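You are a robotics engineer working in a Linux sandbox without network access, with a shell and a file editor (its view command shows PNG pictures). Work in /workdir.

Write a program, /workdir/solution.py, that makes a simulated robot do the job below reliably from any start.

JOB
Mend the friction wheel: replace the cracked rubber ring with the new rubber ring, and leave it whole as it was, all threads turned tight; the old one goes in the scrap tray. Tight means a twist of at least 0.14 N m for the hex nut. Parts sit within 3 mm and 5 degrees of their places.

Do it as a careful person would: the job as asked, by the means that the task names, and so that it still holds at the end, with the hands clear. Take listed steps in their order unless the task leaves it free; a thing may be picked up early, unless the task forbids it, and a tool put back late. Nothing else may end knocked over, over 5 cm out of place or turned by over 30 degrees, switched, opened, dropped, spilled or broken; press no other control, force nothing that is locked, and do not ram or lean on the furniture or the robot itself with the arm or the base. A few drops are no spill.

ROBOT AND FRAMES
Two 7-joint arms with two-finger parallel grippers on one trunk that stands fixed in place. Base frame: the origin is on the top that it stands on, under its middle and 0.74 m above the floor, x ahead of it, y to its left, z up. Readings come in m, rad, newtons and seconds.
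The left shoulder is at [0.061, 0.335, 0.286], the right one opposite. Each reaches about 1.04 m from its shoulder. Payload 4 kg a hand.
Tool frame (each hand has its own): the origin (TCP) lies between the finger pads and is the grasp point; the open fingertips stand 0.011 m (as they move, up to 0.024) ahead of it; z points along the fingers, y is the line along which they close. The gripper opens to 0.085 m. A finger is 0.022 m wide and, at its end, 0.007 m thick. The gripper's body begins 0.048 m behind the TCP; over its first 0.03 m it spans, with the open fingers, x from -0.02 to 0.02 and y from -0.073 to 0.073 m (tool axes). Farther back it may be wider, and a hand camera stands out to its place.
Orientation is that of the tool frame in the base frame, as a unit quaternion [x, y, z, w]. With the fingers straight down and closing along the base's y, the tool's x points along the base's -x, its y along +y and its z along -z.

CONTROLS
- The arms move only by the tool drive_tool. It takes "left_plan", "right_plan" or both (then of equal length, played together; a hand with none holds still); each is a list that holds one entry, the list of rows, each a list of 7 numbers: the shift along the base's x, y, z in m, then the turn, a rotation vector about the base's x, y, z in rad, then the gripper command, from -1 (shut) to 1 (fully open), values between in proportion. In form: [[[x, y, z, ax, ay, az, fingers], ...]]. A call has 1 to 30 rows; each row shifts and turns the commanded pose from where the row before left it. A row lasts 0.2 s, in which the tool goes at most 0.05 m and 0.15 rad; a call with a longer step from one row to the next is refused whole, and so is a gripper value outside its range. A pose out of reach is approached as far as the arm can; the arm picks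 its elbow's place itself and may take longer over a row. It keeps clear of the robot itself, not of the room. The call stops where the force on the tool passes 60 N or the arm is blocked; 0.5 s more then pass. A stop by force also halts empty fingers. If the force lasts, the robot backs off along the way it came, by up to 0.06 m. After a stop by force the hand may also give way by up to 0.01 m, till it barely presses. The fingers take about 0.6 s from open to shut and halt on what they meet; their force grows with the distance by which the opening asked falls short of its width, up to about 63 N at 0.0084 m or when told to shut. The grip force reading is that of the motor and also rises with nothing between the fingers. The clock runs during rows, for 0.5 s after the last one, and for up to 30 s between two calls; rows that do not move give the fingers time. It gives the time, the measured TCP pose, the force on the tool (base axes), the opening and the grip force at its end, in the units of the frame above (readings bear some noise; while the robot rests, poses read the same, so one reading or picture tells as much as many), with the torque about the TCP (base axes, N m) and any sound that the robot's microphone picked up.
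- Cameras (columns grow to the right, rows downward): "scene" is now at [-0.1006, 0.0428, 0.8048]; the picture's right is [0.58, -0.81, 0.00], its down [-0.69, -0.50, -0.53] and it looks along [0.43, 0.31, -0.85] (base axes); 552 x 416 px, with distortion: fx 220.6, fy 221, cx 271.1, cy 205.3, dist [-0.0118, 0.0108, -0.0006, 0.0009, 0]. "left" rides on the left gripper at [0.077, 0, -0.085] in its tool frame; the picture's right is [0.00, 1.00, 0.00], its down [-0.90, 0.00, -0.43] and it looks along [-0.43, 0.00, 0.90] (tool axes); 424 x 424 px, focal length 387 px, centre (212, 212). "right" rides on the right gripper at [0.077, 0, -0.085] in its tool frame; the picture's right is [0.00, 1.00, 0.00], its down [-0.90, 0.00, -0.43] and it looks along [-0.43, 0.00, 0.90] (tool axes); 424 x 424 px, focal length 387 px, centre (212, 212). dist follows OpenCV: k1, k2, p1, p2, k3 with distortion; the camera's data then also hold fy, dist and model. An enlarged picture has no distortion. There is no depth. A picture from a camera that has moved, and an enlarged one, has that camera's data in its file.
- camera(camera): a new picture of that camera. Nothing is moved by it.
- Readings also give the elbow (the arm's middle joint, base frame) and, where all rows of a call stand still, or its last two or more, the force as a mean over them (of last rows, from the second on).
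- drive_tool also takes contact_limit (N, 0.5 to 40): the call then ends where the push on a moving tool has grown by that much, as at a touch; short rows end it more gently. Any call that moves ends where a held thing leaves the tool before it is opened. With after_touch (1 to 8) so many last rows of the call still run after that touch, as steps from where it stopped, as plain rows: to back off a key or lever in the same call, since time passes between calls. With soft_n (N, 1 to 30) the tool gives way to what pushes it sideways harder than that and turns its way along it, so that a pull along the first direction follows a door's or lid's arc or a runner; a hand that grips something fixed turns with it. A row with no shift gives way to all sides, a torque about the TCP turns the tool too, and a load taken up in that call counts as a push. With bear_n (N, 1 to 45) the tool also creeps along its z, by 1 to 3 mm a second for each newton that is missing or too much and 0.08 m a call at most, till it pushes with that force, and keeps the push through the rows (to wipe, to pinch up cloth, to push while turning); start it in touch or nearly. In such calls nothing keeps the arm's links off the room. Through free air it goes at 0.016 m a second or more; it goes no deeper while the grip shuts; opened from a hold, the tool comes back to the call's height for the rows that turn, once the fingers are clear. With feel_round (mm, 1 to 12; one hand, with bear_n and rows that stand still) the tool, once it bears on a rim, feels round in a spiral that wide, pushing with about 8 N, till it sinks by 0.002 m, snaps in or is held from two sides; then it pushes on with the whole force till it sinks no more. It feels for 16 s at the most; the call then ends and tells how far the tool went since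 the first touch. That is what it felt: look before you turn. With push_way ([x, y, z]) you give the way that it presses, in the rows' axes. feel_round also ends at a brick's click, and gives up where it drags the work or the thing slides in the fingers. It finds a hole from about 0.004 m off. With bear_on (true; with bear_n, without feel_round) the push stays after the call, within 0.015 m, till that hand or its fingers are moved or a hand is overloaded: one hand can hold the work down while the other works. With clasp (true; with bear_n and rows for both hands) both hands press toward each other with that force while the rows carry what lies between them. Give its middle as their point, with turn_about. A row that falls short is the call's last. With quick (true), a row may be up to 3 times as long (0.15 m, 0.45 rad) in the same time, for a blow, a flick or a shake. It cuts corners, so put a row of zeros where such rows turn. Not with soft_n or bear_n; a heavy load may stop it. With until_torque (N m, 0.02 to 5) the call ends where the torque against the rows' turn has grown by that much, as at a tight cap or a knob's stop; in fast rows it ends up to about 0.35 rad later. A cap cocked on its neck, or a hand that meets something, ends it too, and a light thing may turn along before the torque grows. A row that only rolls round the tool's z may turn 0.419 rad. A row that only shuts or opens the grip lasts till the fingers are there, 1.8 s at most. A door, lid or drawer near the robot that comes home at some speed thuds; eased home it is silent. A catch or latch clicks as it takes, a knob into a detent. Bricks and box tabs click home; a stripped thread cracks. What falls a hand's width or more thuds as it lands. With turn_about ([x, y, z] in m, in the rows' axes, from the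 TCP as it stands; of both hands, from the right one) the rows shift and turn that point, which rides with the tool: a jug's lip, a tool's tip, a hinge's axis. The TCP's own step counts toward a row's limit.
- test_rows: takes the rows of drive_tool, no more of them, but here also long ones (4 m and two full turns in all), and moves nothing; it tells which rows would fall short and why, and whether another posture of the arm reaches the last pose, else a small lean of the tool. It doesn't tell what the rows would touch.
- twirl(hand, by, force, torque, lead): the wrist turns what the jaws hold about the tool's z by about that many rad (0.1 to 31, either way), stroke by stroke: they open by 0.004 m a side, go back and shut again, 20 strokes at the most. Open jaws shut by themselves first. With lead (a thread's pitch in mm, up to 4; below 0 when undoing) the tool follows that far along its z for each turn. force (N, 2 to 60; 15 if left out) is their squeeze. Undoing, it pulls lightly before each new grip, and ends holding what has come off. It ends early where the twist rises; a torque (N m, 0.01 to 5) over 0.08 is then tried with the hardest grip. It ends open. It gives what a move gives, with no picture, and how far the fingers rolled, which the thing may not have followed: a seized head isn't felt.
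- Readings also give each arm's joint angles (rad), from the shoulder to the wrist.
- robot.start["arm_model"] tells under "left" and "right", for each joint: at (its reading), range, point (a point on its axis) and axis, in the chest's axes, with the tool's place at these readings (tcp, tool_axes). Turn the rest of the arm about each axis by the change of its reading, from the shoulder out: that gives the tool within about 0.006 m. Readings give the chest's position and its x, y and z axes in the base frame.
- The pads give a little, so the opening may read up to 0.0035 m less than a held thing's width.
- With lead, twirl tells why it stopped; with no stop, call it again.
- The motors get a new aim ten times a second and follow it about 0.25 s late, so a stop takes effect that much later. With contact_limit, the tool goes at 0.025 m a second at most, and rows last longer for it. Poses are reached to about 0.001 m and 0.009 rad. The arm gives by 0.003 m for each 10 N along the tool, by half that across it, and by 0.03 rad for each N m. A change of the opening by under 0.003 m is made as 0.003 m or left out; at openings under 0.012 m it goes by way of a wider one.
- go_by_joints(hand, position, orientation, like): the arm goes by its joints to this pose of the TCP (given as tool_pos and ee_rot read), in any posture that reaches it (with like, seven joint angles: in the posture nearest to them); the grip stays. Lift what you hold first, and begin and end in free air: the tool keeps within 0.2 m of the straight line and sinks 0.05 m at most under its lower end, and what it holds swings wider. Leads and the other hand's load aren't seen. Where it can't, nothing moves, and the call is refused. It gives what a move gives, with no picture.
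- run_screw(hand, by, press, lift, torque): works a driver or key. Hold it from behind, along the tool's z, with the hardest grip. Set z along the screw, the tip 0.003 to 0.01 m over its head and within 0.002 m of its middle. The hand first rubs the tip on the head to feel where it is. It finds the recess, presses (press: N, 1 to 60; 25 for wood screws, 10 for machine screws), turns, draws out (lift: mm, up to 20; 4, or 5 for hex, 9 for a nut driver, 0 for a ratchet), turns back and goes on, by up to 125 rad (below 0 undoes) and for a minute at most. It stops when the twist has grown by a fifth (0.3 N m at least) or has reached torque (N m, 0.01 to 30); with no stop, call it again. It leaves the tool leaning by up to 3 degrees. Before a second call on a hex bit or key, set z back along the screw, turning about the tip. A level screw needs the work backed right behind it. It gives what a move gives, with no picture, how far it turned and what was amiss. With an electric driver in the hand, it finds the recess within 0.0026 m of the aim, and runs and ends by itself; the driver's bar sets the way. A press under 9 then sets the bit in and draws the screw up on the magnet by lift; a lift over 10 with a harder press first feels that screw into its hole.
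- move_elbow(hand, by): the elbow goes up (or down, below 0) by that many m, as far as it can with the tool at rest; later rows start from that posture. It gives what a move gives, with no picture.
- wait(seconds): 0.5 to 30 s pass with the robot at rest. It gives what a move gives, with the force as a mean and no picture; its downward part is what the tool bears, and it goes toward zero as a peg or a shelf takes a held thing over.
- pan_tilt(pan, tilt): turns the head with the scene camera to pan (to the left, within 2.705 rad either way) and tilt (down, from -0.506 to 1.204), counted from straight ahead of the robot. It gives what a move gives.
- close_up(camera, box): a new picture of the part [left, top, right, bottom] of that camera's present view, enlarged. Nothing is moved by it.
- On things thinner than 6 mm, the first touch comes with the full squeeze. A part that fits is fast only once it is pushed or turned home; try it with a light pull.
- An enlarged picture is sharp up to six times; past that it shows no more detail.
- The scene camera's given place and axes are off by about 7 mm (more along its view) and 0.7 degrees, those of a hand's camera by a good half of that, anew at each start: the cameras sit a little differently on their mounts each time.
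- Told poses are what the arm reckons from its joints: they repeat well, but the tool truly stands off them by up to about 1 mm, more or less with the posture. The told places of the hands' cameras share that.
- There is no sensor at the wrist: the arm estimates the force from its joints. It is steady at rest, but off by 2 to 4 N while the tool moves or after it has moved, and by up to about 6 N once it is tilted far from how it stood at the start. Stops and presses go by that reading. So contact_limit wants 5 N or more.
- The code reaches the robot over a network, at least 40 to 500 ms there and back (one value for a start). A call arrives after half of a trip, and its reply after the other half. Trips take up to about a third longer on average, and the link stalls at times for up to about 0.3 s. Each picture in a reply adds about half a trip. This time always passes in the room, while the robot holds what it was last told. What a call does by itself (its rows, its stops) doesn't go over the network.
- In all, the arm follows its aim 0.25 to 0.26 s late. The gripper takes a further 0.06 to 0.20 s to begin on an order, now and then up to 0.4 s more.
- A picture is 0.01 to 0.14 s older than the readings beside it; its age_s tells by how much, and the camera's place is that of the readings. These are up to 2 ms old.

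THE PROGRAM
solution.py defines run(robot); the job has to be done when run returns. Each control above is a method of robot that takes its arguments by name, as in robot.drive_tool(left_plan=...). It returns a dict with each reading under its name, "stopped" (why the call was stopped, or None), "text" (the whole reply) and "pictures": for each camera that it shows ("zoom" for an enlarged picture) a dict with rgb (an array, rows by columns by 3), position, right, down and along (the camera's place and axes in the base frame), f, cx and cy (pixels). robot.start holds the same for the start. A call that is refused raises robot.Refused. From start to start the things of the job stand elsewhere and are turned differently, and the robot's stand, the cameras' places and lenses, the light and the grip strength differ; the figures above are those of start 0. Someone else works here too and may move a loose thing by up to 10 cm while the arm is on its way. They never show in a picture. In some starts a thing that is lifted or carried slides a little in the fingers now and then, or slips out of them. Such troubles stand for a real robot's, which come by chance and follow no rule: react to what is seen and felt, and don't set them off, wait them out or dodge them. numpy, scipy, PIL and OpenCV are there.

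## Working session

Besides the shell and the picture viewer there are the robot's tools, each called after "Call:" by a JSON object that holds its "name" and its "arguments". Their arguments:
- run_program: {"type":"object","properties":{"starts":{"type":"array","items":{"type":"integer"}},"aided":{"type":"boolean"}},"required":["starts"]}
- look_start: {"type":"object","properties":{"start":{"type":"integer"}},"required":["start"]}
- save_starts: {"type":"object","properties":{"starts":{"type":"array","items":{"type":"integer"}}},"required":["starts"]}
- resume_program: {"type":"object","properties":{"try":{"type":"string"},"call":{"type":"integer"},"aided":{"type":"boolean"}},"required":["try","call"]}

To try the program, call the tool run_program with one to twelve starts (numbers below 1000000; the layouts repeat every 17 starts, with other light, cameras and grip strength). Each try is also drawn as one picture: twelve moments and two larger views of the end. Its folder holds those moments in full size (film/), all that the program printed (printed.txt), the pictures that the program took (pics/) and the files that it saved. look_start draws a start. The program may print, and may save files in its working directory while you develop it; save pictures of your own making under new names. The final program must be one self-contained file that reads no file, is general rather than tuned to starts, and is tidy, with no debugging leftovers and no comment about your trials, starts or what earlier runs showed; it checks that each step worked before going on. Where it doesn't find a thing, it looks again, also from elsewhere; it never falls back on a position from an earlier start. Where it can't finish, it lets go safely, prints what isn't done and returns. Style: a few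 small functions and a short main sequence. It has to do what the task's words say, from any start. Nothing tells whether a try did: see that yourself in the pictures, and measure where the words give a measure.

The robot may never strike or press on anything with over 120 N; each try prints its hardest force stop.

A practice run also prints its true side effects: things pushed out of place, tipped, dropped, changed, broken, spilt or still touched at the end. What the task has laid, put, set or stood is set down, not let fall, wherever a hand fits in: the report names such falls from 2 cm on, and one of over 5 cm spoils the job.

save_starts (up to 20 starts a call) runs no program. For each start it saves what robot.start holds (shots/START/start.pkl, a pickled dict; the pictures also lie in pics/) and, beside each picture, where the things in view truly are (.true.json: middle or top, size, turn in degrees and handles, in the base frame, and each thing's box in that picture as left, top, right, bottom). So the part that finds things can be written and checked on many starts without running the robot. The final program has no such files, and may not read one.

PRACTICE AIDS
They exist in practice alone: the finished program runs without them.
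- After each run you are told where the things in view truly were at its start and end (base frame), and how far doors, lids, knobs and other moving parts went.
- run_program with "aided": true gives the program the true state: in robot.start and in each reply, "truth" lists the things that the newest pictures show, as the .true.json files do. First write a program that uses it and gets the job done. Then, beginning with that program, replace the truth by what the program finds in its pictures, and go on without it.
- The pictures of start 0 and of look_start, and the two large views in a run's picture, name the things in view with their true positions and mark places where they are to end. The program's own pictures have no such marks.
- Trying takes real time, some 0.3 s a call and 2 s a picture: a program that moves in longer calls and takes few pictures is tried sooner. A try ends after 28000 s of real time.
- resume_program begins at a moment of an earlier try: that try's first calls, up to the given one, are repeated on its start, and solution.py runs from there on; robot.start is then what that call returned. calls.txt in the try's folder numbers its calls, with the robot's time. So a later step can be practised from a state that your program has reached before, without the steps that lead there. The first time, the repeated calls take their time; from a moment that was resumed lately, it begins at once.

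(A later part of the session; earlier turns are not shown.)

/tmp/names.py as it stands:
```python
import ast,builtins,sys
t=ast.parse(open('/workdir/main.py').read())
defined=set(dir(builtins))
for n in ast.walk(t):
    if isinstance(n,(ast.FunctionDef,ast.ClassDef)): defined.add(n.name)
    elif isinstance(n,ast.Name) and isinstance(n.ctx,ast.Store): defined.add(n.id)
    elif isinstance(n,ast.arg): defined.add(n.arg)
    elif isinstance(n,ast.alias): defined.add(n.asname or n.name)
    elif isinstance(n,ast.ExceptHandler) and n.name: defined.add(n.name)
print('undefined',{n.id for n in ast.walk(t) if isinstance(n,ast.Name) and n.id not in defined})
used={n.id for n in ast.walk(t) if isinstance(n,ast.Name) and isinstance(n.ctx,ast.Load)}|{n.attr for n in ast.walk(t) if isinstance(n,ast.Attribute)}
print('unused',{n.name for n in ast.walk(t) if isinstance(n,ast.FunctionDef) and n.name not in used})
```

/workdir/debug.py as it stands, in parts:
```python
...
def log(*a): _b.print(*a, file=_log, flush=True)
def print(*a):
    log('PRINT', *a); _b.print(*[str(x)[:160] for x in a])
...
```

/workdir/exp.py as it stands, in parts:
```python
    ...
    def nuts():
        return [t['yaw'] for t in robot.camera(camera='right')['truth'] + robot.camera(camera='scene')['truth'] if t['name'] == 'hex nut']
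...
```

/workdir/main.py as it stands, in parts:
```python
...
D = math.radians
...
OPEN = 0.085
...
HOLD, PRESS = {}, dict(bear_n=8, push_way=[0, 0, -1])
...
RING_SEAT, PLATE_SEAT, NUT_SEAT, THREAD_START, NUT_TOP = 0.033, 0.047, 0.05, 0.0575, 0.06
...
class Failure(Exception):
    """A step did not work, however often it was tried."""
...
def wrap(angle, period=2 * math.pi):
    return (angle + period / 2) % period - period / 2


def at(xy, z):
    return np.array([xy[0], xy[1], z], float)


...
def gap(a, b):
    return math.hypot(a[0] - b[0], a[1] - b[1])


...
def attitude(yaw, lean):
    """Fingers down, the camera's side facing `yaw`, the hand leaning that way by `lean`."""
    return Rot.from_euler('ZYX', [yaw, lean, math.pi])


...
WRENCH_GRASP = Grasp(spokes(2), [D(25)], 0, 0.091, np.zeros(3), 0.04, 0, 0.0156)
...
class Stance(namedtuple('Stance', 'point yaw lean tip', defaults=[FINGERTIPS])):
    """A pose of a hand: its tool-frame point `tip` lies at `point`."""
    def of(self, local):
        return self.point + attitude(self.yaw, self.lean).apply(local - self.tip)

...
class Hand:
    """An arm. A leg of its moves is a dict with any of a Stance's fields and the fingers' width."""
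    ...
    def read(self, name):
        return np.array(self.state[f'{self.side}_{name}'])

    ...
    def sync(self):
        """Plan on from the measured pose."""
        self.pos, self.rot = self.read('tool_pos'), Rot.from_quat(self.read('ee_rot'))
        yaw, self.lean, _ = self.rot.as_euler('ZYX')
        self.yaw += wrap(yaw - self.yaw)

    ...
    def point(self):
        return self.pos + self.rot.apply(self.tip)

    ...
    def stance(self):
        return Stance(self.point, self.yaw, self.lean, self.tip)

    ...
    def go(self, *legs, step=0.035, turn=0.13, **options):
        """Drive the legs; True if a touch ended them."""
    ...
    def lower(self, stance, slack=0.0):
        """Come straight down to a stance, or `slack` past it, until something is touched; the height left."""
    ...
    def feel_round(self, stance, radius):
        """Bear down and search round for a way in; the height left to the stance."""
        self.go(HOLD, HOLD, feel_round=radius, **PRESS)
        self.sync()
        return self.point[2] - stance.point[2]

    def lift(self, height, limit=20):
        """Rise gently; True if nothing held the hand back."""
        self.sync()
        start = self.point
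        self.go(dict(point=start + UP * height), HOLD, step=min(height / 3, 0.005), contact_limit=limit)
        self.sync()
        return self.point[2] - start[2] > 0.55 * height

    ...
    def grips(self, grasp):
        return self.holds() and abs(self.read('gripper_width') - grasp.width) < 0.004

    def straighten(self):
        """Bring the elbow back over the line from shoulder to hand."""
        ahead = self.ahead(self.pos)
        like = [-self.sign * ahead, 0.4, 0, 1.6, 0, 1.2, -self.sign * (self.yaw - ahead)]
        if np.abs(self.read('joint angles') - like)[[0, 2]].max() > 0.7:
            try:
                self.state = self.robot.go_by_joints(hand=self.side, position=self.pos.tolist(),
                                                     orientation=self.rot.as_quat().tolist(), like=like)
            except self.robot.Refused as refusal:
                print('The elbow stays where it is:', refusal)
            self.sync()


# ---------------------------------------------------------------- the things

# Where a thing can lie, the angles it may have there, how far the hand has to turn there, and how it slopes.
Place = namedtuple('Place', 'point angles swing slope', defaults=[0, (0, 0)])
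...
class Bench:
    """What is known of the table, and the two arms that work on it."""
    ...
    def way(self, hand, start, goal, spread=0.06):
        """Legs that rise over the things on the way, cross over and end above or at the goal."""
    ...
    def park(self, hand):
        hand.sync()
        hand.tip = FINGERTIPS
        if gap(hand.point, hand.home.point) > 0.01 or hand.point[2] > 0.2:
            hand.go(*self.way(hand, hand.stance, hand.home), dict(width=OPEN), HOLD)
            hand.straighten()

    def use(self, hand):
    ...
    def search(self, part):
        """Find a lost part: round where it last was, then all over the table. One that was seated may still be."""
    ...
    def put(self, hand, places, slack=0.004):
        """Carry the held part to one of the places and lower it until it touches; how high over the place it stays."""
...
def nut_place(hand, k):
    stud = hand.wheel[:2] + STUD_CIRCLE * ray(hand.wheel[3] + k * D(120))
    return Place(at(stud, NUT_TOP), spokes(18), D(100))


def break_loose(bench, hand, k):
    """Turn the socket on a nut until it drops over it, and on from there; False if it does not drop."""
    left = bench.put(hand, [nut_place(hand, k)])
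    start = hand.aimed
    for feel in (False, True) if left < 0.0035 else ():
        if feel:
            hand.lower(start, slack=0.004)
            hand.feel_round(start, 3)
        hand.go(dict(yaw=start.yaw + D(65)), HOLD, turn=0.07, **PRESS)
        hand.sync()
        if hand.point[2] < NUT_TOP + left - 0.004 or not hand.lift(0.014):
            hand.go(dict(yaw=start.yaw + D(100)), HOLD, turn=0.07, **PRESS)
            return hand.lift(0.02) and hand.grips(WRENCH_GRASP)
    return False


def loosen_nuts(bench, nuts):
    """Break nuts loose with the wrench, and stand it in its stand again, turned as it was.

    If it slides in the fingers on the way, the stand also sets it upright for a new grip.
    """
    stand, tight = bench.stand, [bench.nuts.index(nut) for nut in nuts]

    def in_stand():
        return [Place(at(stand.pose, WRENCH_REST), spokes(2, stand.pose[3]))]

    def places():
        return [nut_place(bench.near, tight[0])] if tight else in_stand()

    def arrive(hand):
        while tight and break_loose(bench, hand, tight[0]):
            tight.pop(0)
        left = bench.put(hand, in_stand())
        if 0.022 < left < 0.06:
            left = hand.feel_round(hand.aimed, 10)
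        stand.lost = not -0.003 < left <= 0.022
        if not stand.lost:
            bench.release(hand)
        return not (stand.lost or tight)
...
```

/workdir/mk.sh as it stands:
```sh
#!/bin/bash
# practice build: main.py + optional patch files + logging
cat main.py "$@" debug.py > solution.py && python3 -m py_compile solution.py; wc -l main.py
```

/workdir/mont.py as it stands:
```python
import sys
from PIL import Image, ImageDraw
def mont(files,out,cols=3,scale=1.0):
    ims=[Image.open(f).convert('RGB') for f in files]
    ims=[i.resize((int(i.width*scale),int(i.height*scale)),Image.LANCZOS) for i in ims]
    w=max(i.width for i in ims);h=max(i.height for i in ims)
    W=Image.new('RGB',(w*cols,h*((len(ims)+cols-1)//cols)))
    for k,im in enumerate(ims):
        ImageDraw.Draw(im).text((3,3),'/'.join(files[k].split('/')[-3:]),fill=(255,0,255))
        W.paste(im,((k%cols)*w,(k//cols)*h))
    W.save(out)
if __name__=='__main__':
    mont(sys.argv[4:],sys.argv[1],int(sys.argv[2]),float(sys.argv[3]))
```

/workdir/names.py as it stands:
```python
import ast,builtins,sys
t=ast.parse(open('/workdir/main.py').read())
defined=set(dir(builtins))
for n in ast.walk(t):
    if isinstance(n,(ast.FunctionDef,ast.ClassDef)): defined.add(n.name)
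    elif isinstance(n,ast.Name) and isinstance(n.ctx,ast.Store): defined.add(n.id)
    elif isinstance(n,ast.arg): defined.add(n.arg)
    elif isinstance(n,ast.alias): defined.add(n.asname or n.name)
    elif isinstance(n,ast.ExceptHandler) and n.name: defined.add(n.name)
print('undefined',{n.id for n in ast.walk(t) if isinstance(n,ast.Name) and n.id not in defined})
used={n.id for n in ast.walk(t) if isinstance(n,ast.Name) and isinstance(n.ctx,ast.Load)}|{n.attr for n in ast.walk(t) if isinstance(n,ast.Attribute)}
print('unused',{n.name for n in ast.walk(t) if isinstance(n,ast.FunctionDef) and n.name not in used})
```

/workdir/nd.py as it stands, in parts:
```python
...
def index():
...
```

```bash
cd /workdir && python3 - <<'E'
s=open('main.py').read()
def rep(a,b):
    global s
    assert s.count(a)==1,a
    s=s.replace(a,b)
old=s[s.index('def break_loose(bench, hand, k):'):s.index('def loosen_nuts(bench, nuts):')]
rep(old,'''def break_loose(bench, hand, k):
    """Turn the socket on a nut until it drops over it, and on from there; False if it does not drop, or slips off."""
    def turn_to(angle):
        hand.go(dict(yaw=start.yaw + angle), HOLD, turn=0.07, **PRESS)
        hand.sync()
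        return hand.point[2] > NUT_SEAT - 0.003 and hand.grips(WRENCH_GRASP)

    left = bench.put(hand, [nut_place(hand, k)])
    start = hand.aimed
    for feel in (False, True) if left < 0.0035 else ():
        if feel:
            hand.lower(start, slack=0.004)
            hand.feel_round(start, 3)
        if not turn_to(D(65)):
            break
        if hand.point[2] < NUT_TOP + left - 0.004 or not hand.lift(0.014):
            return turn_to(D(100)) and hand.lift(0.02)
    return False


''')
rep('''    If it slides in the fingers on the way, the stand also sets it upright for a new grip.
    """
    stand, tight = bench.stand, [bench.nuts.index(nut) for nut in nuts]
''','''    After a miss the stand sets it upright for a new grip. A nut that is missed three times may be loose already.
    """
    stand, tight = bench.stand, [bench.nuts.index(nut) for nut in nuts for _ in range(3)]
''')
rep('''        while tight and break_loose(bench, hand, tight[0]):
            tight.pop(0)
''','''        while tight and break_loose(bench, hand, k := tight.pop(0)):
            tight[:] = [other for other in tight if other != k]
''')
old=s[s.index('    def straighten(self):'):s.index('# ---------------------------------------------------------------- the things\n\n# Where')]
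rep(old,'''    def straighten(self, stance):
        """Go to a stance by the joints, with the elbow over the line from shoulder to hand, unless the arm stands so."""
        pos, rot = stance.of(np.zeros(3)), attitude(stance.yaw, stance.lean)
        ahead = self.ahead(pos)
        like = [-self.sign * ahead, 0.4, 0, 1.6, 0, 1.2, -self.sign * (stance.yaw - ahead)]
        if gap(pos, self.pos) > 0.01 or np.abs(self.read('joint angles') - like)[[0, 2]].max() > 0.7:
            try:
                self.state = self.robot.go_by_joints(hand=self.side, position=pos.tolist(),
                                                     orientation=rot.as_quat().tolist(), like=like)
                self.yaw = stance.yaw
            except self.robot.Refused as refusal:
                print('The arm stays as it is:', refusal)
            self.sync()


''')
rep('''            hand.go(*self.way(hand, hand.stance, hand.home), dict(width=OPEN), HOLD)
            hand.straighten()
''','''            with suppress(Stopped):
                hand.go(*self.way(hand, hand.stance, hand.home), dict(width=OPEN), HOLD)
            hand.straighten(hand.home)
''')
open('main.py','w').write(s)
E
python3 --version; python3 names.py
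cat > wr.py <<'E'


def take_the_wheel_apart(bench):
    loosen_nuts(bench, bench.nuts)
    raise Failure('ENOUGH')
E
cat > pk.py <<'E'


def run(robot):
    bench = Bench(robot)
    bench.near, bench.far = bench.hands[::-1]
    h = bench.near
    h.home = Stance(at((0.157, -0.682), 0.17), 0, 0)
    h.yaw += wrap(D(123) - h.yaw); h.yaw = D(123); h.sync()
    bench.park(h)
    print(h.point, math.degrees(h.yaw), h.read('joint angles'))
E
./mk.sh pk.py
```

```text
Python 3.13.15
undefined set()
unused {'__init__', 'run'}
1268 main.py
```

Call:
{"name": "resume_program", "arguments": {"try": "runs/065_start349", "call": 280}}

```text
start 349: the program ran to its end; ended at 635 s after 2 calls; force stops 0; side effects: none; picture: runs/066_start349/film.png
truly, at the start (base frame, m): new rubber ring middle [0.297, -0.513, 0.007], turned 99.0 degrees; side plate middle [0.2, -0.32, 0.056], turned 90.0 degrees; cracked rubber ring middle [0.2, -0.32, 0.04], turned 90.0 degrees; scrap top [0.22, -0.026, 0.004], turned 79.0 degrees; scrap tray middle [0.22, -0.026, 0.015], turned 79.0 degrees
truly, at the end (base frame, m): new rubber ring middle [0.297, -0.513, 0.007], turned 99.0 degrees; side plate middle [0.2, -0.32, 0.056], turned 91.0 degrees; cracked rubber ring middle [0.201, -0.321, 0.04], turned 91.0 degrees; scrap top [0.22, -0.026, 0.004], turned 79.0 degrees; scrap tray middle [0.22, -0.026, 0.015], turned 79.0 degrees
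[ 0.1566 -0.682   0.1696] -0.22952841923418185 [-1.349  0.272 -0.059  1.937  0.026  0.93   1.274]
```

```bash
cd /workdir && ./mk.sh wr.py && cat > wsum.sh <<'E'
for d in runs/$1_*; do echo -n "$(basename $d) "; awk '/>> take/{printf " TAKE "} />> break_loose/{f=1; printf "n%s:", $4} /<< put/{printf "%s%s ", (f?"":"S"), $NF; f=0} /<< break_loose/{printf "%s| ", substr($NF,1,1)} />> set_aside/{printf "ASIDE "} /^>> search/{printf "search(%s) ", $4} />> bring/&&b++{exit} END{print ""}' $d/log.txt; done
E
```

```text
1268 main.py
```

Call:
{"name": "run_program", "arguments": {"starts": [356,354,349,327,337,318,325,352,353,342,340,329], "aided": true}}

```text
start 356: the program ran to its end; ended at 578 s after 248 calls; force stops 0; side effects: none; picture: runs/067_start356/film.png
truly, at the start (base frame, m): new rubber ring middle [0.217, -0.371, 0.007], turned -150.0 degrees; side plate middle [0.2, -0.22, 0.056], turned 90.0 degrees; cracked rubber ring middle [0.2, -0.22, 0.04], turned 90.0 degrees; scrap top [0.31, 0.041, 0.004], turned 84.0 degrees; scrap tray middle [0.31, 0.041, 0.015], turned 84.0 degrees; socket wrench middle [0.133, 0.011, 0.057], turned 101.0 degrees
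truly, at the end (base frame, m): new rubber ring middle [0.217, -0.371, 0.007], turned -150.0 degrees; side plate middle [0.2, -0.22, 0.056], turned 90.0 degrees; hex nut middle [0.165, -0.22, 0.055], turned 91.0 degrees; hex nut middle [0.217, -0.25, 0.055], turned 113.0 degrees; hex nut middle [0.217, -0.19, 0.055], turned 90.0 degrees; cracked rubber ring middle [0.2, -0.22, 0.04], turned 90.0 degrees; scrap top [0.31, 0.039, 0.004], turned 83.0 degrees; scrap tray middle [0.31, 0.039, 0.015], turned 83.0 degrees; socket wrench middle [0.133, 0.01, 0.057], turned -79.0 degrees; wrench stand middle [0.133, 0.011, 0.019], turned 101.0 degrees
Trying again: the right arm stopped: stopped in row 3 (right hand): the held thing left the tool; the commanded pose is now the measured one
Trying again: the right arm stopped: stopped in row 3 (right hand): the held thing left the tool; the commanded pose is now the measured one
Giving up, as ENOUGH. Not done: take the wheel apart, change the ring, put the wheel together, tighten the nuts

start 354: the program ran to its end; ended at 314 s after 158 calls; force stops 0; side effects: none; picture: runs/067_start354/film.png
truly, at the start (base frame, m): new rubber ring middle [0.275, -0.407, 0.007], turned 164.0 degrees; side plate middle [0.2, -0.22, 0.056], turned 90.0 degrees; cracked rubber ring middle [0.2, -0.22, 0.04], turned 90.0 degrees; scrap top [0.286, 0.085, 0.004], turned 106.0 degrees; scrap tray middle [0.286, 0.085, 0.015], turned 106.0 degrees
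truly, at the end (base frame, m): new rubber ring middle [0.275, -0.407, 0.007], turned 164.0 degrees; side plate middle [0.2, -0.22, 0.056], turned 90.0 degrees; hex nut middle [0.165, -0.22, 0.055], turned 157.0 degrees; hex nut middle [0.217, -0.25, 0.055], turned 138.0 degrees; hex nut middle [0.217, -0.19, 0.055], turned 160.0 degrees; cracked rubber ring middle [0.2, -0.22, 0.04], turned 90.0 degrees; scrap top [0.286, 0.085, 0.004], turned 106.0 degrees; scrap tray middle [0.286, 0.085, 0.015], turned 106.0 degrees
Trying again: the grip on the wrench failed
Giving up, as ENOUGH. Not done: take the wheel apart, change the ring, put the wheel together, tighten the nuts

start 349: the program ran to its end; ended at 234 s after 93 calls; force stops 0; side effects: none; picture: runs/067_start349/film.png
truly, at the start (base frame, m): new rubber ring middle [0.297, -0.513, 0.007], turned 99.0 degrees; side plate middle [0.2, -0.32, 0.056], turned 90.0 degrees; cracked rubber ring middle [0.2, -0.32, 0.04], turned 90.0 degrees; scrap top [0.22, -0.026, 0.004], turned 79.0 degrees; scrap tray middle [0.22, -0.026, 0.015], turned 79.0 degrees
truly, at the end (base frame, m): new rubber ring middle [0.297, -0.513, 0.007], turned 99.0 degrees; side plate middle [0.2, -0.32, 0.056], turned 90.0 degrees; hex nut middle [0.165, -0.32, 0.055], turned 177.0 degrees; hex nut middle [0.217, -0.35, 0.055], turned 159.0 degrees; hex nut middle [0.217, -0.29, 0.055], turned 177.0 degrees; cracked rubber ring middle [0.2, -0.32, 0.04], turned 90.0 degrees; scrap top [0.22, -0.026, 0.004], turned 79.0 degrees; scrap tray middle [0.22, -0.026, 0.015], turned 79.0 degrees
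Giving up, as ENOUGH. Not done: take the wheel apart, change the ring, put the wheel together, tighten the nuts

start 327: the program ran to its end; ended at 239 s after 98 calls; force stops 0; side effects: none; picture: runs/067_start327/film.png
truly, at the start (base frame, m): new rubber ring middle [0.19, -0.375, 0.007], turned -178.0 degrees; side plate middle [0.2, -0.22, 0.056], turned 90.0 degrees; hex nut middle [0.165, -0.22, 0.055], turned 90.0 degrees; cracked rubber ring middle [0.2, -0.22, 0.04], turned 90.0 degrees; scrap top [0.302, -0.017, 0.004], turned 93.0 degrees; scrap tray middle [0.302, -0.017, 0.015], turned 93.0 degrees
truly, at the end (base frame, m): new rubber ring middle [0.19, -0.375, 0.007], turned -178.0 degrees; side plate middle [0.2, -0.22, 0.056], turned 90.0 degrees; hex nut middle [0.165, -0.22, 0.055], turned 158.0 degrees; hex nut middle [0.217, -0.25, 0.055], turned 137.0 degrees; hex nut middle [0.217, -0.19, 0.055], turned 160.0 degrees; cracked rubber ring middle [0.2, -0.22, 0.04], turned 90.0 degrees; scrap top [0.302, -0.017, 0.004], turned 93.0 degrees; scrap tray middle [0.302, -0.017, 0.015], turned 93.0 degrees
Giving up, as ENOUGH. Not done: take the wheel apart, change the ring, put the wheel together, tighten the nuts

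start 337: the program ran to its end; ended at 176 s after 83 calls; force stops 0; side effects: none; picture: runs/067_start337/film.png
truly, at the start (base frame, m): new rubber ring middle [0.275, -0.407, 0.007], turned 164.0 degrees; side plate middle [0.2, -0.22, 0.056], turned 90.0 degrees; cracked rubber ring middle [0.2, -0.22, 0.04], turned 90.0 degrees; scrap top [0.286, 0.085, 0.004], turned 106.0 degrees; scrap tray middle [0.286, 0.085, 0.015], turned 106.0 degrees
truly, at the end (base frame, m): new rubber ring middle [0.275, -0.407, 0.007], turned 164.0 degrees; side plate middle [0.2, -0.22, 0.056], turned 90.0 degrees; hex nut middle [0.165, -0.22, 0.055], turned 160.0 degrees; hex nut middle [0.217, -0.25, 0.055], turned 138.0 degrees; hex nut middle [0.217, -0.19, 0.055], turned 160.0 degrees; cracked rubber ring middle [0.2, -0.22, 0.04], turned 90.0 degrees; scrap top [0.286, 0.085, 0.004], turned 106.0 degrees; scrap tray middle [0.286, 0.085, 0.015], turned 106.0 degrees
Giving up, as ENOUGH. Not done: take the wheel apart, change the ring, put the wheel together, tighten the nuts

start 318: the program ran to its end; ended at 166 s after 70 calls; force stops 0; side effects: none; picture: runs/067_start318/film.png
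truly, at the start (base frame, m): new rubber ring middle [0.309, -0.401, 0.007], turned 178.0 degrees; side plate middle [0.2, -0.22, 0.056], turned 90.0 degrees; cracked rubber ring middle [0.2, -0.22, 0.04], turned 90.0 degrees; scrap top [0.288, 0.053, 0.004], turned 115.0 degrees; scrap tray middle [0.288, 0.053, 0.015], turned 115.0 degrees
truly, at the end (base frame, m): new rubber ring middle [0.309, -0.401, 0.007], turned 178.0 degrees; side plate middle [0.2, -0.22, 0.056], turned 90.0 degrees; hex nut middle [0.165, -0.22, 0.055], turned -140.0 degrees; hex nut middle [0.217, -0.25, 0.055], turned 138.0 degrees; hex nut middle [0.217, -0.19, 0.055], turned 157.0 degrees; cracked rubber ring middle [0.2, -0.22, 0.04], turned 90.0 degrees; scrap top [0.288, 0.053, 0.004], turned 115.0 degrees; scrap tray middle [0.288, 0.053, 0.015], turned 115.0 degrees
Giving up, as ENOUGH. Not done: take the wheel apart, change the ring, put the wheel together, tighten the nuts

start 325: the program ran to its end; ended at 469 s after 189 calls; force stops 0; side effects: none; picture: runs/067_start325/film.png
truly, at the start (base frame, m): new rubber ring middle [0.248, -0.514, 0.007], turned 108.0 degrees; side plate middle [0.2, -0.32, 0.056], turned 90.0 degrees; cracked rubber ring middle [0.2, -0.32, 0.04], turned 90.0 degrees; scrap top [0.278, -0.074, 0.004], turned 113.0 degrees; scrap tray middle [0.278, -0.074, 0.015], turned 113.0 degrees
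truly, at the end (base frame, m): new rubber ring middle [0.248, -0.514, 0.007], turned 108.0 degrees; side plate middle [0.2, -0.32, 0.056], turned 90.0 degrees; cracked rubber ring middle [0.2, -0.32, 0.04], turned 90.0 degrees; scrap top [0.278, -0.074, 0.004], turned 113.0 degrees; socket wrench middle [0.158, 0.062, 0.051], turned 120.0 degrees
Giving up, as the work on the wrench keeps going wrong. Not done: take the wheel apart, change the ring, put the wheel together, tighten the nuts

start 352: the program ran to its end; ended at 165 s after 83 calls; force stops 0; side effects: none; picture: runs/067_start352/film.png
truly, at the start (base frame, m): new rubber ring middle [0.309, -0.401, 0.007], turned 178.0 degrees; side plate middle [0.2, -0.22, 0.056], turned 90.0 degrees; cracked rubber ring middle [0.2, -0.22, 0.04], turned 90.0 degrees; scrap top [0.288, 0.053, 0.004], turned 115.0 degrees; scrap tray middle [0.288, 0.053, 0.015], turned 115.0 degrees
truly, at the end (base frame, m): new rubber ring middle [0.309, -0.401, 0.007], turned 178.0 degrees; side plate middle [0.2, -0.22, 0.056], turned 90.0 degrees; hex nut middle [0.165, -0.22, 0.055], turned 157.0 degrees; hex nut middle [0.217, -0.25, 0.055], turned 137.0 degrees; hex nut middle [0.217, -0.19, 0.055], turned 156.0 degrees; cracked rubber ring middle [0.2, -0.22, 0.04], turned 90.0 degrees; scrap top [0.288, 0.053, 0.004], turned 115.0 degrees; scrap tray middle [0.288, 0.053, 0.015], turned 115.0 degrees
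Giving up, as ENOUGH. Not done: take the wheel apart, change the ring, put the wheel together, tighten the nuts

start 353: the program ran to its end; ended at 187 s after 88 calls; force stops 0; side effects: none; picture: runs/067_start353/film.png
truly, at the start (base frame, m): new rubber ring middle [0.198, 0.299, 0.007], turned -74.0 degrees; side plate middle [0.15, 0.07, 0.056], turned -90.0 degrees; cracked rubber ring middle [0.15, 0.07, 0.04], turned -90.0 degrees; scrap top [0.038, -0.167, 0.004], turned -87.0 degrees; auger grease tin middle [0.579, 0.53, 0.463], turned -89.0 degrees; socket wrench middle [0.248, -0.062, 0.057], turned -94.0 degrees; gearbox oil bottle middle [0.579, 0.4, 0.528], turned -107.0 degrees; wrench stand middle [0.248, -0.062, 0.019], turned -94.0 degrees; leaflet middle [0.454, 0.241, 0.133], turned -99.0 degrees
truly, at the end (base frame, m): new rubber ring middle [0.198, 0.299, 0.007], turned -74.0 degrees; side plate middle [0.15, 0.07, 0.056], turned -90.0 degrees; hex nut middle [0.185, 0.07, 0.055], turned -23.0 degrees; hex nut middle [0.132, 0.1, 0.055], turned -24.0 degrees; hex nut middle [0.132, 0.04, 0.055], turned -24.0 degrees; cracked rubber ring middle [0.15, 0.07, 0.04], turned -90.0 degrees; scrap top [0.038, -0.167, 0.004], turned -87.0 degrees; socket wrench middle [0.248, -0.062, 0.057], turned -94.0 degrees; wrench stand middle [0.248, -0.062, 0.019], turned -94.0 degrees; leaflet middle [0.454, 0.241, 0.133], turned -99.0 degrees; auger grease tin middle [0.579, 0.53, 0.463], turned -89.0 degrees; scrap tray middle [0.038, -0.167, 0.015], turned -87.0 degrees; gearbox oil bottle middle [0.579, 0.4, 0.528], turned -107.0 degrees
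Giving up, as ENOUGH. Not done: take the wheel apart, change the ring, put the wheel together, tighten the nuts

start 342: the program ran to its end; ended at 174 s after 66 calls; force stops 0; side effects: none; picture: runs/067_start342/film.png
truly, at the start (base frame, m): new rubber ring middle [0.248, -0.514, 0.007], turned 108.0 degrees; side plate middle [0.2, -0.32, 0.056], turned 90.0 degrees; cracked rubber ring middle [0.2, -0.32, 0.04], turned 90.0 degrees; scrap top [0.278, -0.074, 0.004], turned 113.0 degrees; scrap tray middle [0.278, -0.074, 0.015], turned 113.0 degrees
truly, at the end (base frame, m): new rubber ring middle [0.248, -0.514, 0.007], turned 108.0 degrees; side plate middle [0.2, -0.32, 0.056], turned 90.0 degrees; hex nut middle [0.165, -0.32, 0.055], turned 177.0 degrees; hex nut middle [0.217, -0.35, 0.055], turned 156.0 degrees; hex nut middle [0.217, -0.29, 0.055], turned 178.0 degrees; cracked rubber ring middle [0.2, -0.32, 0.04], turned 90.0 degrees; scrap top [0.278, -0.074, 0.004], turned 113.0 degrees
Giving up, as ENOUGH. Not done: take the wheel apart, change the ring, put the wheel together, tighten the nuts

start 340: the program ran to its end; ended at 145 s after 65 calls; force stops 0; side effects: none; picture: runs/067_start340/film.png
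truly, at the start (base frame, m): new rubber ring middle [0.259, 0.083, 0.007], turned 17.0 degrees; side plate middle [0.2, 0.28, 0.056], turned 90.0 degrees; cracked rubber ring middle [0.2, 0.28, 0.04], turned 90.0 degrees; scrap tray middle [0.24, 0.617, 0.015], turned 74.0 degrees; wrench stand middle [0.073, 0.467, 0.019], turned 85.0 degrees
truly, at the end (base frame, m): new rubber ring middle [0.259, 0.083, 0.007], turned 17.0 degrees; side plate middle [0.2, 0.28, 0.056], turned 90.0 degrees; hex nut middle [0.165, 0.28, 0.055], turned 141.0 degrees; hex nut middle [0.218, 0.25, 0.055], turned 137.0 degrees; hex nut middle [0.218, 0.31, 0.055], turned 160.0 degrees; cracked rubber ring middle [0.2, 0.28, 0.04], turned 90.0 degrees; scrap top [0.24, 0.617, 0.004], turned 74.0 degrees; scrap tray middle [0.24, 0.617, 0.015], turned 74.0 degrees; socket wrench middle [0.072, 0.467, 0.057], turned 86.0 degrees; wrench stand middle [0.073, 0.467, 0.019], turned 85.0 degrees
Giving up, as ENOUGH. Not done: take the wheel apart, change the ring, put the wheel together, tighten the nuts

start 329: the program ran to its end; ended at 183 s after 87 calls; force stops 0; side effects: none; picture: runs/067_start329/film.png
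truly, at the start (base frame, m): new rubber ring middle [0.315, 0.055, 0.007], turned 58.0 degrees; side plate middle [0.15, 0.13, 0.056], turned 90.0 degrees; cracked rubber ring middle [0.15, 0.13, 0.04], turned 90.0 degrees; scrap top [0.234, 0.346, 0.004], turned 86.0 degrees
truly, at the end (base frame, m): new rubber ring middle [0.315, 0.055, 0.007], turned 58.0 degrees; side plate middle [0.15, 0.13, 0.056], turned 90.0 degrees; cracked rubber ring middle [0.15, 0.13, 0.04], turned 90.0 degrees; scrap top [0.234, 0.346, 0.004], turned 86.0 degrees; scrap tray middle [0.234, 0.346, 0.015], turned 86.0 degrees
Giving up, as ENOUGH. Not done: take the wheel apart, change the ring, put the wheel together, tighten the nuts
```

```bash
cd /workdir && bash wsum.sh 067
```

```text
067_start318  TAKE  TAKE n0:-0.0004 T| n1:-0.0001 T| n2:-0.0002 T| S-0.0001 
067_start325  TAKE n0:0.0112 F| S0.0113  TAKE n0:0.0047 F| S0.0444 ASIDE S0.0134 search(stand) search(t=193)  TAKE ASIDE S0.0001 search(t=340)  TAKE  TAKE  TAKE  TAKE  TAKE  TAKE  TAKE  TAKE  TAKE  TAKE  TAKE 
067_start327  TAKE n0:-0.0000 T| n1:0.0039 F| S0.0038  TAKE n1:-0.0002 T| n2:0.0019 T| S0.0025 
067_start329  TAKE n0:-0.0013 T| n1:0.0012 T| n2:0.0078 F| S0.0391  TAKE n2:-0.0012 T| S0.0000 
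067_start337  TAKE n0:0.0096 F| S0.0404  TAKE n0:0.0002 T| n1:0.0001 T| n2:0.0002 T| S0.0002 
067_start340  TAKE n0:-0.0006 T| n1:-0.0001 T| n2:-0.0001 T| S0.0001 
067_start342  TAKE n0:-0.0003 T| n1:-0.0013 T| n2:-0.0015 T| S-0.0002 
067_start349  TAKE n0:0.0052 F| S0.0363  TAKE n0:-0.0001 T| n1:-0.0004 T| n2:-0.0005 T| S-0.0004 
067_start352  TAKE n0:0.0035 F| S0.0034  TAKE n0:-0.0003 T| n1:-0.0001 T| n2:0.0000 T| S0.0000 
067_start353  TAKE n0:0.0132 F| S0.0133  TAKE n0:-0.0011 T| n1:-0.0011 T| n2:-0.0014 T| S0.0043 
067_start354  TAKE n0:0.0080 F| S0.0503 ASIDE S0.0180 search(stand)  TAKE search(t=121)  TAKE ASIDE S-0.0011 search(t=178)  TAKE n0:-0.0001 T| n1:-0.0012 T| n2:0.0035 F| S0.0039  TAKE n2:-0.0003 T| S-0.0000 
067_start356  TAKE n0:-0.0002 F| S0.0036  TAKE n0:0.0065 F| S0.0123  TAKE n0:-0.0006 F| S0.0023  TAKE n1:-0.0037 T| n2:-0.0041 F| S-0.0012  TAKE n2:search(t=250)  TAKE ASIDE -0.0019 search(t=350)  TAKE ASIDE S0.0012 search(t=448)  TAKE n2:search(t=504)  TAKE 0.0000 
```

```bash
cd /workdir && awk '/#1[0-9][0-9] /{f=1} f' runs/067_start325/log.txt | grep -v "test:" | tail -42 | head -30 | cut -c1-230
cat > hp.py <<'E'


import pickle as _p2
_n2 = [0]; _lw = Hand.lower
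def _lower(s, stance, slack=0.0):
    if s.held and s.held.name == 'wrench' and not s.held.lie:
        r = s.robot.camera(camera=s.side); _n2[0] += 1
        _p2.dump(dict(state={'right' + k[len(s.side):]: v for k, v in s.state.items() if k.startswith(s.side + '_')}, pic=r['pictures'][s.side], truth=r['truth'], mount=s.mount, grip=s.grip), open(f'held_{_n2[0]}.pkl', 'wb'))
    return _lw(s, stance, slack)
Hand.lower = _lower
E
./mk.sh wr.py hp.py
```

```text
>> take  right wrench 3.1416 0.4363 [0.138  0.0972 0.    ] y-59 l25 t=410
   #165 drive r t=418 tip [0.1327 0.1055 0.1279] y-59 l25 w0.0403 g0 F [-1  0  1] q [ 1.1  0.4 -0.1 -1.6]  
   #166 camera right
<< sight  wrench  -> True [ 0.1584  0.0617  0.     -4.1829  0.    ]
<< take  right wrench 3.1416 0.4363 [0.138  0.0972 0.    ] y-59 l25 -> False
<< choose_grip  right wrench  -> (0.0000 0.4363 [0.1584 0.0617 0.    ] y120 l25)
>> take  right wrench 0.0000 0.4363 [0.1584 0.0617 0.    ] y120 l25 t=418
   #169 drive r t=426 tip [0.1627 0.0535 0.1273] y121 l25 w0.0403 g0 F [-1 -1  0] q [ 1.2  0.7 -0.5  0.2]  
   #170 camera right
<< sight  wrench  -> True [ 0.1374  0.0975  0.     -4.1722  0.    ]
<< take  right wrench 0.0000 0.4363 [0.1584 0.0617 0.    ] y120 l25 -> False
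<< choose_grip  right wrench  -> (3.1416 0.4363 [0.1374 0.0975 0.    ] y-59 l25)
>> take  right wrench 3.1416 0.4363 [0.1374 0.0975 0.    ] y-59 l25 t=426
   #173 drive r t=434 tip [0.1329 0.1059 0.1281] y-59 l25 w0.0403 g0 F [-1 -1  0] q [ 1.1  0.4 -0.1 -1.6]  
   #174 camera right
<< sight  wrench  -> True [ 0.1585  0.0616  0.     -4.1831  0.    ]
<< take  right wrench 3.1416 0.4363 [0.1374 0.0975 0.    ] y-59 l25 -> False
<< choose_grip  right wrench  -> (0.0000 0.4363 [0.1585 0.0616 0.    ] y120 l25)
>> take  right wrench 0.0000 0.4363 [0.1585 0.0616 0.    ] y120 l25 t=434
   #177 drive r t=442 tip [0.1627 0.0534 0.1274] y120 l25 w0.0403 g0 F [0 0 0] q [ 1.2  0.7 -0.5  0.2]  
   #178 camera right
<< sight  wrench  -> True [ 0.1294  0.1116  0.     -4.182   0.    ]
<< take  right wrench 0.0000 0.4363 [0.1585 0.0616 0.    ] y120 l25 -> False
<< choose_grip  right wrench  -> (3.1416 0.4363 [0.1294 0.1116 0.    ] y-60 l25)
>> take  right wrench 3.1416 0.4363 [0.1294 0.1116 0.    ] y-60 l25 t=442
   #181 drive r t=449 tip [0.1249 0.1199 0.1275] y-59 l25 w0.0403 g0 F [-1 -2  0] q [ 1.1  0.4 -0.1 -1.6]  
   #182 camera right
<< sight  wrench  -> True [ 0.1586  0.0617  0.     -4.1803  0.    ]
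<< take  right wrench 3.1416 0.4363 [0.1294 0.1116 0.    ] y-60 l25 -> False
<< choose_grip  right wrench  -> (0.0000 0.4363 [0.1586 0.0617 0.    ] y120 l25)
1268 main.py
```

Call:
{"name": "run_program", "arguments": {"starts": [356,354,349,327,337,325,353,329], "aided": true}}

```text
start 356: the program ran to its end; ended at 219 s after 84 calls; force stops 0; side effects: none; picture: runs/068_start356/film.png
truly, at the start (base frame, m): new rubber ring middle [0.217, -0.371, 0.007], turned -150.0 degrees; side plate middle [0.2, -0.22, 0.056], turned 90.0 degrees; cracked rubber ring middle [0.2, -0.22, 0.04], turned 90.0 degrees; scrap top [0.31, 0.041, 0.004], turned 84.0 degrees; scrap tray middle [0.31, 0.041, 0.015], turned 84.0 degrees; socket wrench middle [0.133, 0.011, 0.057], turned 101.0 degrees
truly, at the end (base frame, m): new rubber ring middle [0.217, -0.371, 0.007], turned -150.0 degrees; side plate middle [0.2, -0.22, 0.056], turned 91.0 degrees; hex nut middle [0.165, -0.22, 0.055], turned 160.0 degrees; hex nut middle [0.217, -0.25, 0.055], turned 139.0 degrees; hex nut middle [0.217, -0.19, 0.055], turned 160.0 degrees; cracked rubber ring middle [0.2, -0.22, 0.04], turned 90.0 degrees; scrap top [0.31, 0.041, 0.004], turned 84.0 degrees; scrap tray middle [0.31, 0.041, 0.015], turned 84.0 degrees; socket wrench middle [0.133, 0.01, 0.057], turned 101.0 degrees; wrench stand middle [0.133, 0.011, 0.019], turned 101.0 degrees
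Giving up, as ENOUGH. Not done: take the wheel apart, change the ring, put the wheel together, tighten the nuts

start 354: the program ran to its end; ended at 128 s after 66 calls; force stops 0; side effects: none; picture: runs/068_start354/film.png
truly, at the start (base frame, m): new rubber ring middle [0.275, -0.407, 0.007], turned 164.0 degrees; side plate middle [0.2, -0.22, 0.056], turned 90.0 degrees; cracked rubber ring middle [0.2, -0.22, 0.04], turned 90.0 degrees; scrap top [0.286, 0.085, 0.004], turned 106.0 degrees; scrap tray middle [0.286, 0.085, 0.015], turned 106.0 degrees
truly, at the end (base frame, m): new rubber ring middle [0.275, -0.407, 0.007], turned 164.0 degrees; side plate middle [0.2, -0.22, 0.056], turned 90.0 degrees; hex nut middle [0.165, -0.22, 0.055], turned 160.0 degrees; hex nut middle [0.217, -0.25, 0.055], turned 139.0 degrees; hex nut middle [0.217, -0.19, 0.055], turned 160.0 degrees; cracked rubber ring middle [0.2, -0.22, 0.04], turned 90.0 degrees; scrap top [0.286, 0.085, 0.004], turned 106.0 degrees; scrap tray middle [0.286, 0.085, 0.015], turned 106.0 degrees
Giving up, as ENOUGH. Not done: take the wheel apart, change the ring, put the wheel together, tighten the nuts

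start 349: the program ran to its end; ended at 227 s after 85 calls; force stops 0; side effects: none; picture: runs/068_start349/film.png
truly, at the start (base frame, m): new rubber ring middle [0.297, -0.513, 0.007], turned 99.0 degrees; side plate middle [0.2, -0.32, 0.056], turned 90.0 degrees; cracked rubber ring middle [0.2, -0.32, 0.04], turned 90.0 degrees; scrap top [0.22, -0.026, 0.004], turned 79.0 degrees; scrap tray middle [0.22, -0.026, 0.015], turned 79.0 degrees
truly, at the end (base frame, m): new rubber ring middle [0.297, -0.513, 0.007], turned 99.0 degrees; side plate middle [0.2, -0.32, 0.056], turned 90.0 degrees; hex nut middle [0.165, -0.32, 0.055], turned 176.0 degrees; hex nut middle [0.217, -0.35, 0.055], turned 160.0 degrees; hex nut middle [0.217, -0.29, 0.055], turned 176.0 degrees; cracked rubber ring middle [0.2, -0.32, 0.04], turned 90.0 degrees; scrap top [0.22, -0.026, 0.004], turned 79.0 degrees; scrap tray middle [0.22, -0.026, 0.015], turned 79.0 degrees
Giving up, as ENOUGH. Not done: take the wheel apart, change the ring, put the wheel together, tighten the nuts

start 327: the program ran to its end; ended at 184 s after 76 calls; force stops 0; side effects: none; picture: runs/068_start327/film.png
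truly, at the start (base frame, m): new rubber ring middle [0.19, -0.375, 0.007], turned -178.0 degrees; side plate middle [0.2, -0.22, 0.056], turned 90.0 degrees; hex nut middle [0.165, -0.22, 0.055], turned 90.0 degrees; cracked rubber ring middle [0.2, -0.22, 0.04], turned 90.0 degrees; scrap top [0.302, -0.017, 0.004], turned 93.0 degrees; scrap tray middle [0.302, -0.017, 0.015], turned 93.0 degrees
truly, at the end (base frame, m): new rubber ring middle [0.19, -0.375, 0.007], turned -178.0 degrees; side plate middle [0.2, -0.22, 0.056], turned 91.0 degrees; hex nut middle [0.165, -0.22, 0.055], turned -140.0 degrees; hex nut middle [0.217, -0.25, 0.055], turned 137.0 degrees; hex nut middle [0.217, -0.19, 0.055], turned 160.0 degrees; cracked rubber ring middle [0.2, -0.22, 0.04], turned 90.0 degrees; scrap top [0.302, -0.017, 0.004], turned 93.0 degrees; scrap tray middle [0.302, -0.017, 0.015], turned 93.0 degrees
Giving up, as ENOUGH. Not done: take the wheel apart, change the ring, put the wheel together, tighten the nuts

start 337: the program ran to its end; ended at 160 s after 71 calls; force stops 0; side effects: none; picture: runs/068_start337/film.png
truly, at the start (base frame, m): new rubber ring middle [0.275, -0.407, 0.007], turned 164.0 degrees; side plate middle [0.2, -0.22, 0.056], turned 90.0 degrees; cracked rubber ring middle [0.2, -0.22, 0.04], turned 90.0 degrees; scrap top [0.286, 0.085, 0.004], turned 106.0 degrees; scrap tray middle [0.286, 0.085, 0.015], turned 106.0 degrees
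truly, at the end (base frame, m): new rubber ring middle [0.275, -0.407, 0.007], turned 164.0 degrees; side plate middle [0.2, -0.22, 0.056], turned 90.0 degrees; hex nut middle [0.165, -0.22, 0.055], turned 160.0 degrees; hex nut middle [0.217, -0.25, 0.055], turned 140.0 degrees; hex nut middle [0.217, -0.19, 0.055], turned 160.0 degrees; cracked rubber ring middle [0.2, -0.22, 0.04], turned 90.0 degrees; scrap top [0.286, 0.085, 0.004], turned 106.0 degrees; scrap tray middle [0.286, 0.085, 0.015], turned 106.0 degrees
Giving up, as ENOUGH. Not done: take the wheel apart, change the ring, put the wheel together, tighten the nuts

start 325: the program ran to its end; ended at 326 s after 139 calls; force stops 0; side effects: none; picture: runs/068_start325/film.png
truly, at the start (base frame, m): new rubber ring middle [0.248, -0.514, 0.007], turned 108.0 degrees; side plate middle [0.2, -0.32, 0.056], turned 90.0 degrees; cracked rubber ring middle [0.2, -0.32, 0.04], turned 90.0 degrees; scrap top [0.278, -0.074, 0.004], turned 113.0 degrees; scrap tray middle [0.278, -0.074, 0.015], turned 113.0 degrees
truly, at the end (base frame, m): new rubber ring middle [0.248, -0.514, 0.007], turned 108.0 degrees; side plate middle [0.2, -0.32, 0.056], turned 90.0 degrees; hex nut middle [0.165, -0.32, 0.055], turned -180.0 degrees; hex nut middle [0.217, -0.35, 0.055], turned 160.0 degrees; hex nut middle [0.217, -0.29, 0.055], turned 90.0 degrees; cracked rubber ring middle [0.2, -0.32, 0.04], turned 90.0 degrees; scrap top [0.278, -0.074, 0.004], turned 113.0 degrees
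Giving up, as ENOUGH. Not done: take the wheel apart, change the ring, put the wheel together, tighten the nuts

start 353: the program ran to its end; ended at 163 s after 78 calls; force stops 0; side effects: none; picture: runs/068_start353/film.png
truly, at the start (base frame, m): new rubber ring middle [0.198, 0.299, 0.007], turned -74.0 degrees; side plate middle [0.15, 0.07, 0.056], turned -90.0 degrees; cracked rubber ring middle [0.15, 0.07, 0.04], turned -90.0 degrees; scrap top [0.038, -0.167, 0.004], turned -87.0 degrees; auger grease tin middle [0.579, 0.53, 0.463], turned -89.0 degrees; socket wrench middle [0.248, -0.062, 0.057], turned -94.0 degrees; gearbox oil bottle middle [0.579, 0.4, 0.528], turned -107.0 degrees; wrench stand middle [0.248, -0.062, 0.019], turned -94.0 degrees; leaflet middle [0.454, 0.241, 0.133], turned -99.0 degrees
truly, at the end (base frame, m): new rubber ring middle [0.198, 0.299, 0.007], turned -74.0 degrees; side plate middle [0.15, 0.07, 0.056], turned -90.0 degrees; hex nut middle [0.185, 0.07, 0.055], turned -19.0 degrees; hex nut middle [0.132, 0.1, 0.055], turned -20.0 degrees; hex nut middle [0.132, 0.04, 0.055], turned -22.0 degrees; cracked rubber ring middle [0.15, 0.07, 0.04], turned -90.0 degrees; scrap top [0.038, -0.167, 0.004], turned -87.0 degrees; socket wrench middle [0.248, -0.061, 0.057], turned -94.0 degrees; wrench stand middle [0.248, -0.062, 0.019], turned -94.0 degrees; leaflet middle [0.454, 0.241, 0.133], turned -99.0 degrees; auger grease tin middle [0.579, 0.53, 0.463], turned -89.0 degrees; scrap tray middle [0.038, -0.167, 0.015], turned -87.0 degrees; gearbox oil bottle middle [0.579, 0.4, 0.528], turned -107.0 degrees
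Giving up, as ENOUGH. Not done: take the wheel apart, change the ring, put the wheel together, tighten the nuts

start 329: the program ran to its end; ended at 143 s after 68 calls; force stops 0; side effects: none; picture: runs/068_start329/film.png
truly, at the start (base frame, m): new rubber ring middle [0.315, 0.055, 0.007], turned 58.0 degrees; side plate middle [0.15, 0.13, 0.056], turned 90.0 degrees; cracked rubber ring middle [0.15, 0.13, 0.04], turned 90.0 degrees; scrap top [0.234, 0.346, 0.004], turned 86.0 degrees
truly, at the end (base frame, m): new rubber ring middle [0.315, 0.055, 0.007], turned 58.0 degrees; side plate middle [0.15, 0.13, 0.056], turned 90.0 degrees; cracked rubber ring middle [0.15, 0.13, 0.04], turned 90.0 degrees; scrap top [0.234, 0.346, 0.004], turned 86.0 degrees; scrap tray middle [0.234, 0.346, 0.015], turned 86.0 degrees
Giving up, as ENOUGH. Not done: take the wheel apart, change the ring, put the wheel together, tighten the nuts
```

```bash
cd /workdir && ls runs/067_start325/pics | tail -30 | tr '\n' ' '; ls runs/068_*/held_*.pkl | wc -l; python3 mont.py /tmp/m.png 3 1 $(ls runs/067_start325/pics/*right.png | tail -3)
```

```text
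160_left.json 160_left.png 163_left.json 163_left.png 166_left.json 166_left.png 169_left.json 169_left.png 176_right.json 176_right.png 180_right.json 180_right.png 185_right.json 185_right.png 189_right.json 189_right.png 193_right.json 193_right.png 198_right.json 198_right.png 202_right.json 202_right.png 206_right.json 206_right.png 211_right.json 211_right.png 215_right.json 215_right.png 219_right.json 219_right.png 48
```

View /tmp/m.png

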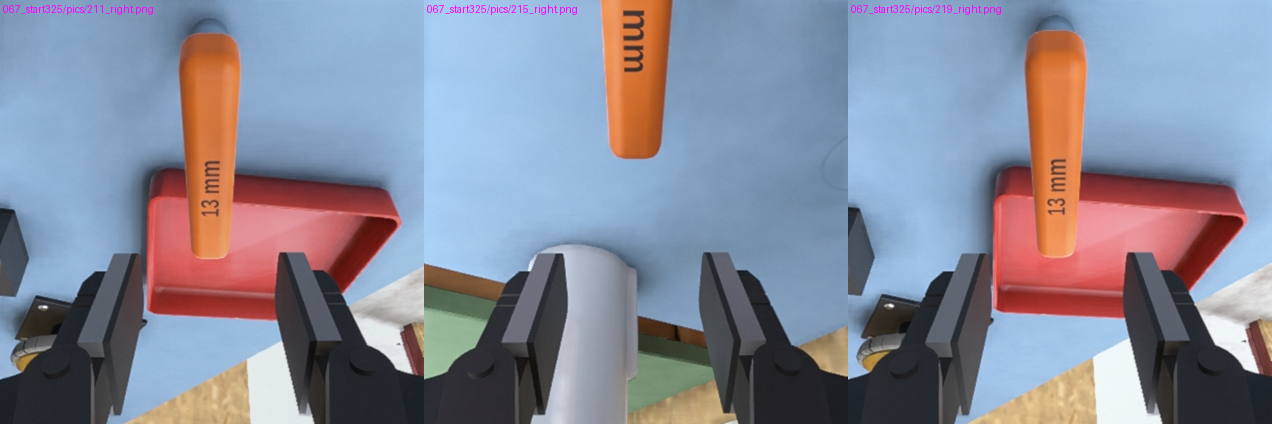

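```bash
cd /workdir && cat sights.py | head -60; ls shots | wc -l; ls shots | head -3; ls shots/$(ls shots | head -1) shots/$(ls shots | head -1)/pics; cat runs/067_start325/pics/211_right.json | head -c 900
```

```text
import re,glob,json,numpy as np,cv2,main as M
from PIL import Image
np.set_printoptions(precision=4,suppress=True,linewidth=200)
class H:
    def __init__(s,mount,pic,w):
        s.mount=mount; s.w=w
        r,d,a=[np.array(pic[k]) for k in('right','down','along')]
        y=r; z=-0.43*d+0.9*a; z/=np.linalg.norm(z); x=np.cross(y,z)
        R=M.Rot.from_matrix(np.c_[x,y,z]); s.q=R.as_quat(); s.p=np.array(pic['position'])-R.apply([0.077,0,-0.085])
    def read(s,k): return {'gripper_width':s.w,'tool_pos':s.p,'ee_rot':s.q}[k]
def cases(pattern,word):
    for d in sorted(glob.glob('runs/'+pattern)):
        pics=[f for f in sorted(glob.glob(d+'/pics/*.png'),key=lambda f:int(f.split('/')[-1].split('_')[0])) if '/000_' not in f]
        k=-1;mounts={};w={'left':.085,'right':.085}
        try: lines=open(d+'/log.txt').read().split('\n')
        except: continue
        for l in lines:
            m=re.search(r'#\d+ drive (\w) .* w(0\.\d+)',l)
            if m: w['left' if m[1]=='l' else 'right']=float(m[2])
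            m=re.match(r'<< calibrate\s+(\w+).*\[(.*)\]\s*$',l)
            if m: mounts[m[1]]=np.array(m[2].split(),float)/1000
            if re.search(r'#\d+ camera',l): k+=1
            m=re.match(r'<< sight\s+(.*?)\s+(?:[\d.]+\s+)?-> (True|False)(?: \[(.*)\])?',l)
            if m and word in m[1] and 0<=k<len(pics):
                f=pics[k]; side=f[:-4].split('_')[-1]
                if side=='scene': continue
                j=json.load(open(f[:-4]+'.json')); p={a:(np.array(v) if isinstance(v,list) else v) for a,v in j.items()}; p['rgb']=np.array(Image.open(f).convert('RGB'))
                yield f,M.View(p,H(mounts.get(side,np.zeros(6)),p,w[side])),(np.array(m[3].split(),float) if m[3] else None)
17
0
1
10
shots/0:
pics
start.pkl

shots/0/pics:
000_left.json
000_left.png
000_left.true.json
000_right.json
000_right.png
000_right.true.json
000_scene.json
000_scene.png
000_scene.true.json
{"position": [0.1044, 0.1549, 0.1956], "right": [0.8654, 0.5011, -0.0062], "down": [0.325, -0.5517, 0.7681], "along": [0.3814, -0.6667, -0.6403], "f": 387.1, "cx": 212.0, "cy": 212.0, "age_s": 0.098}
```

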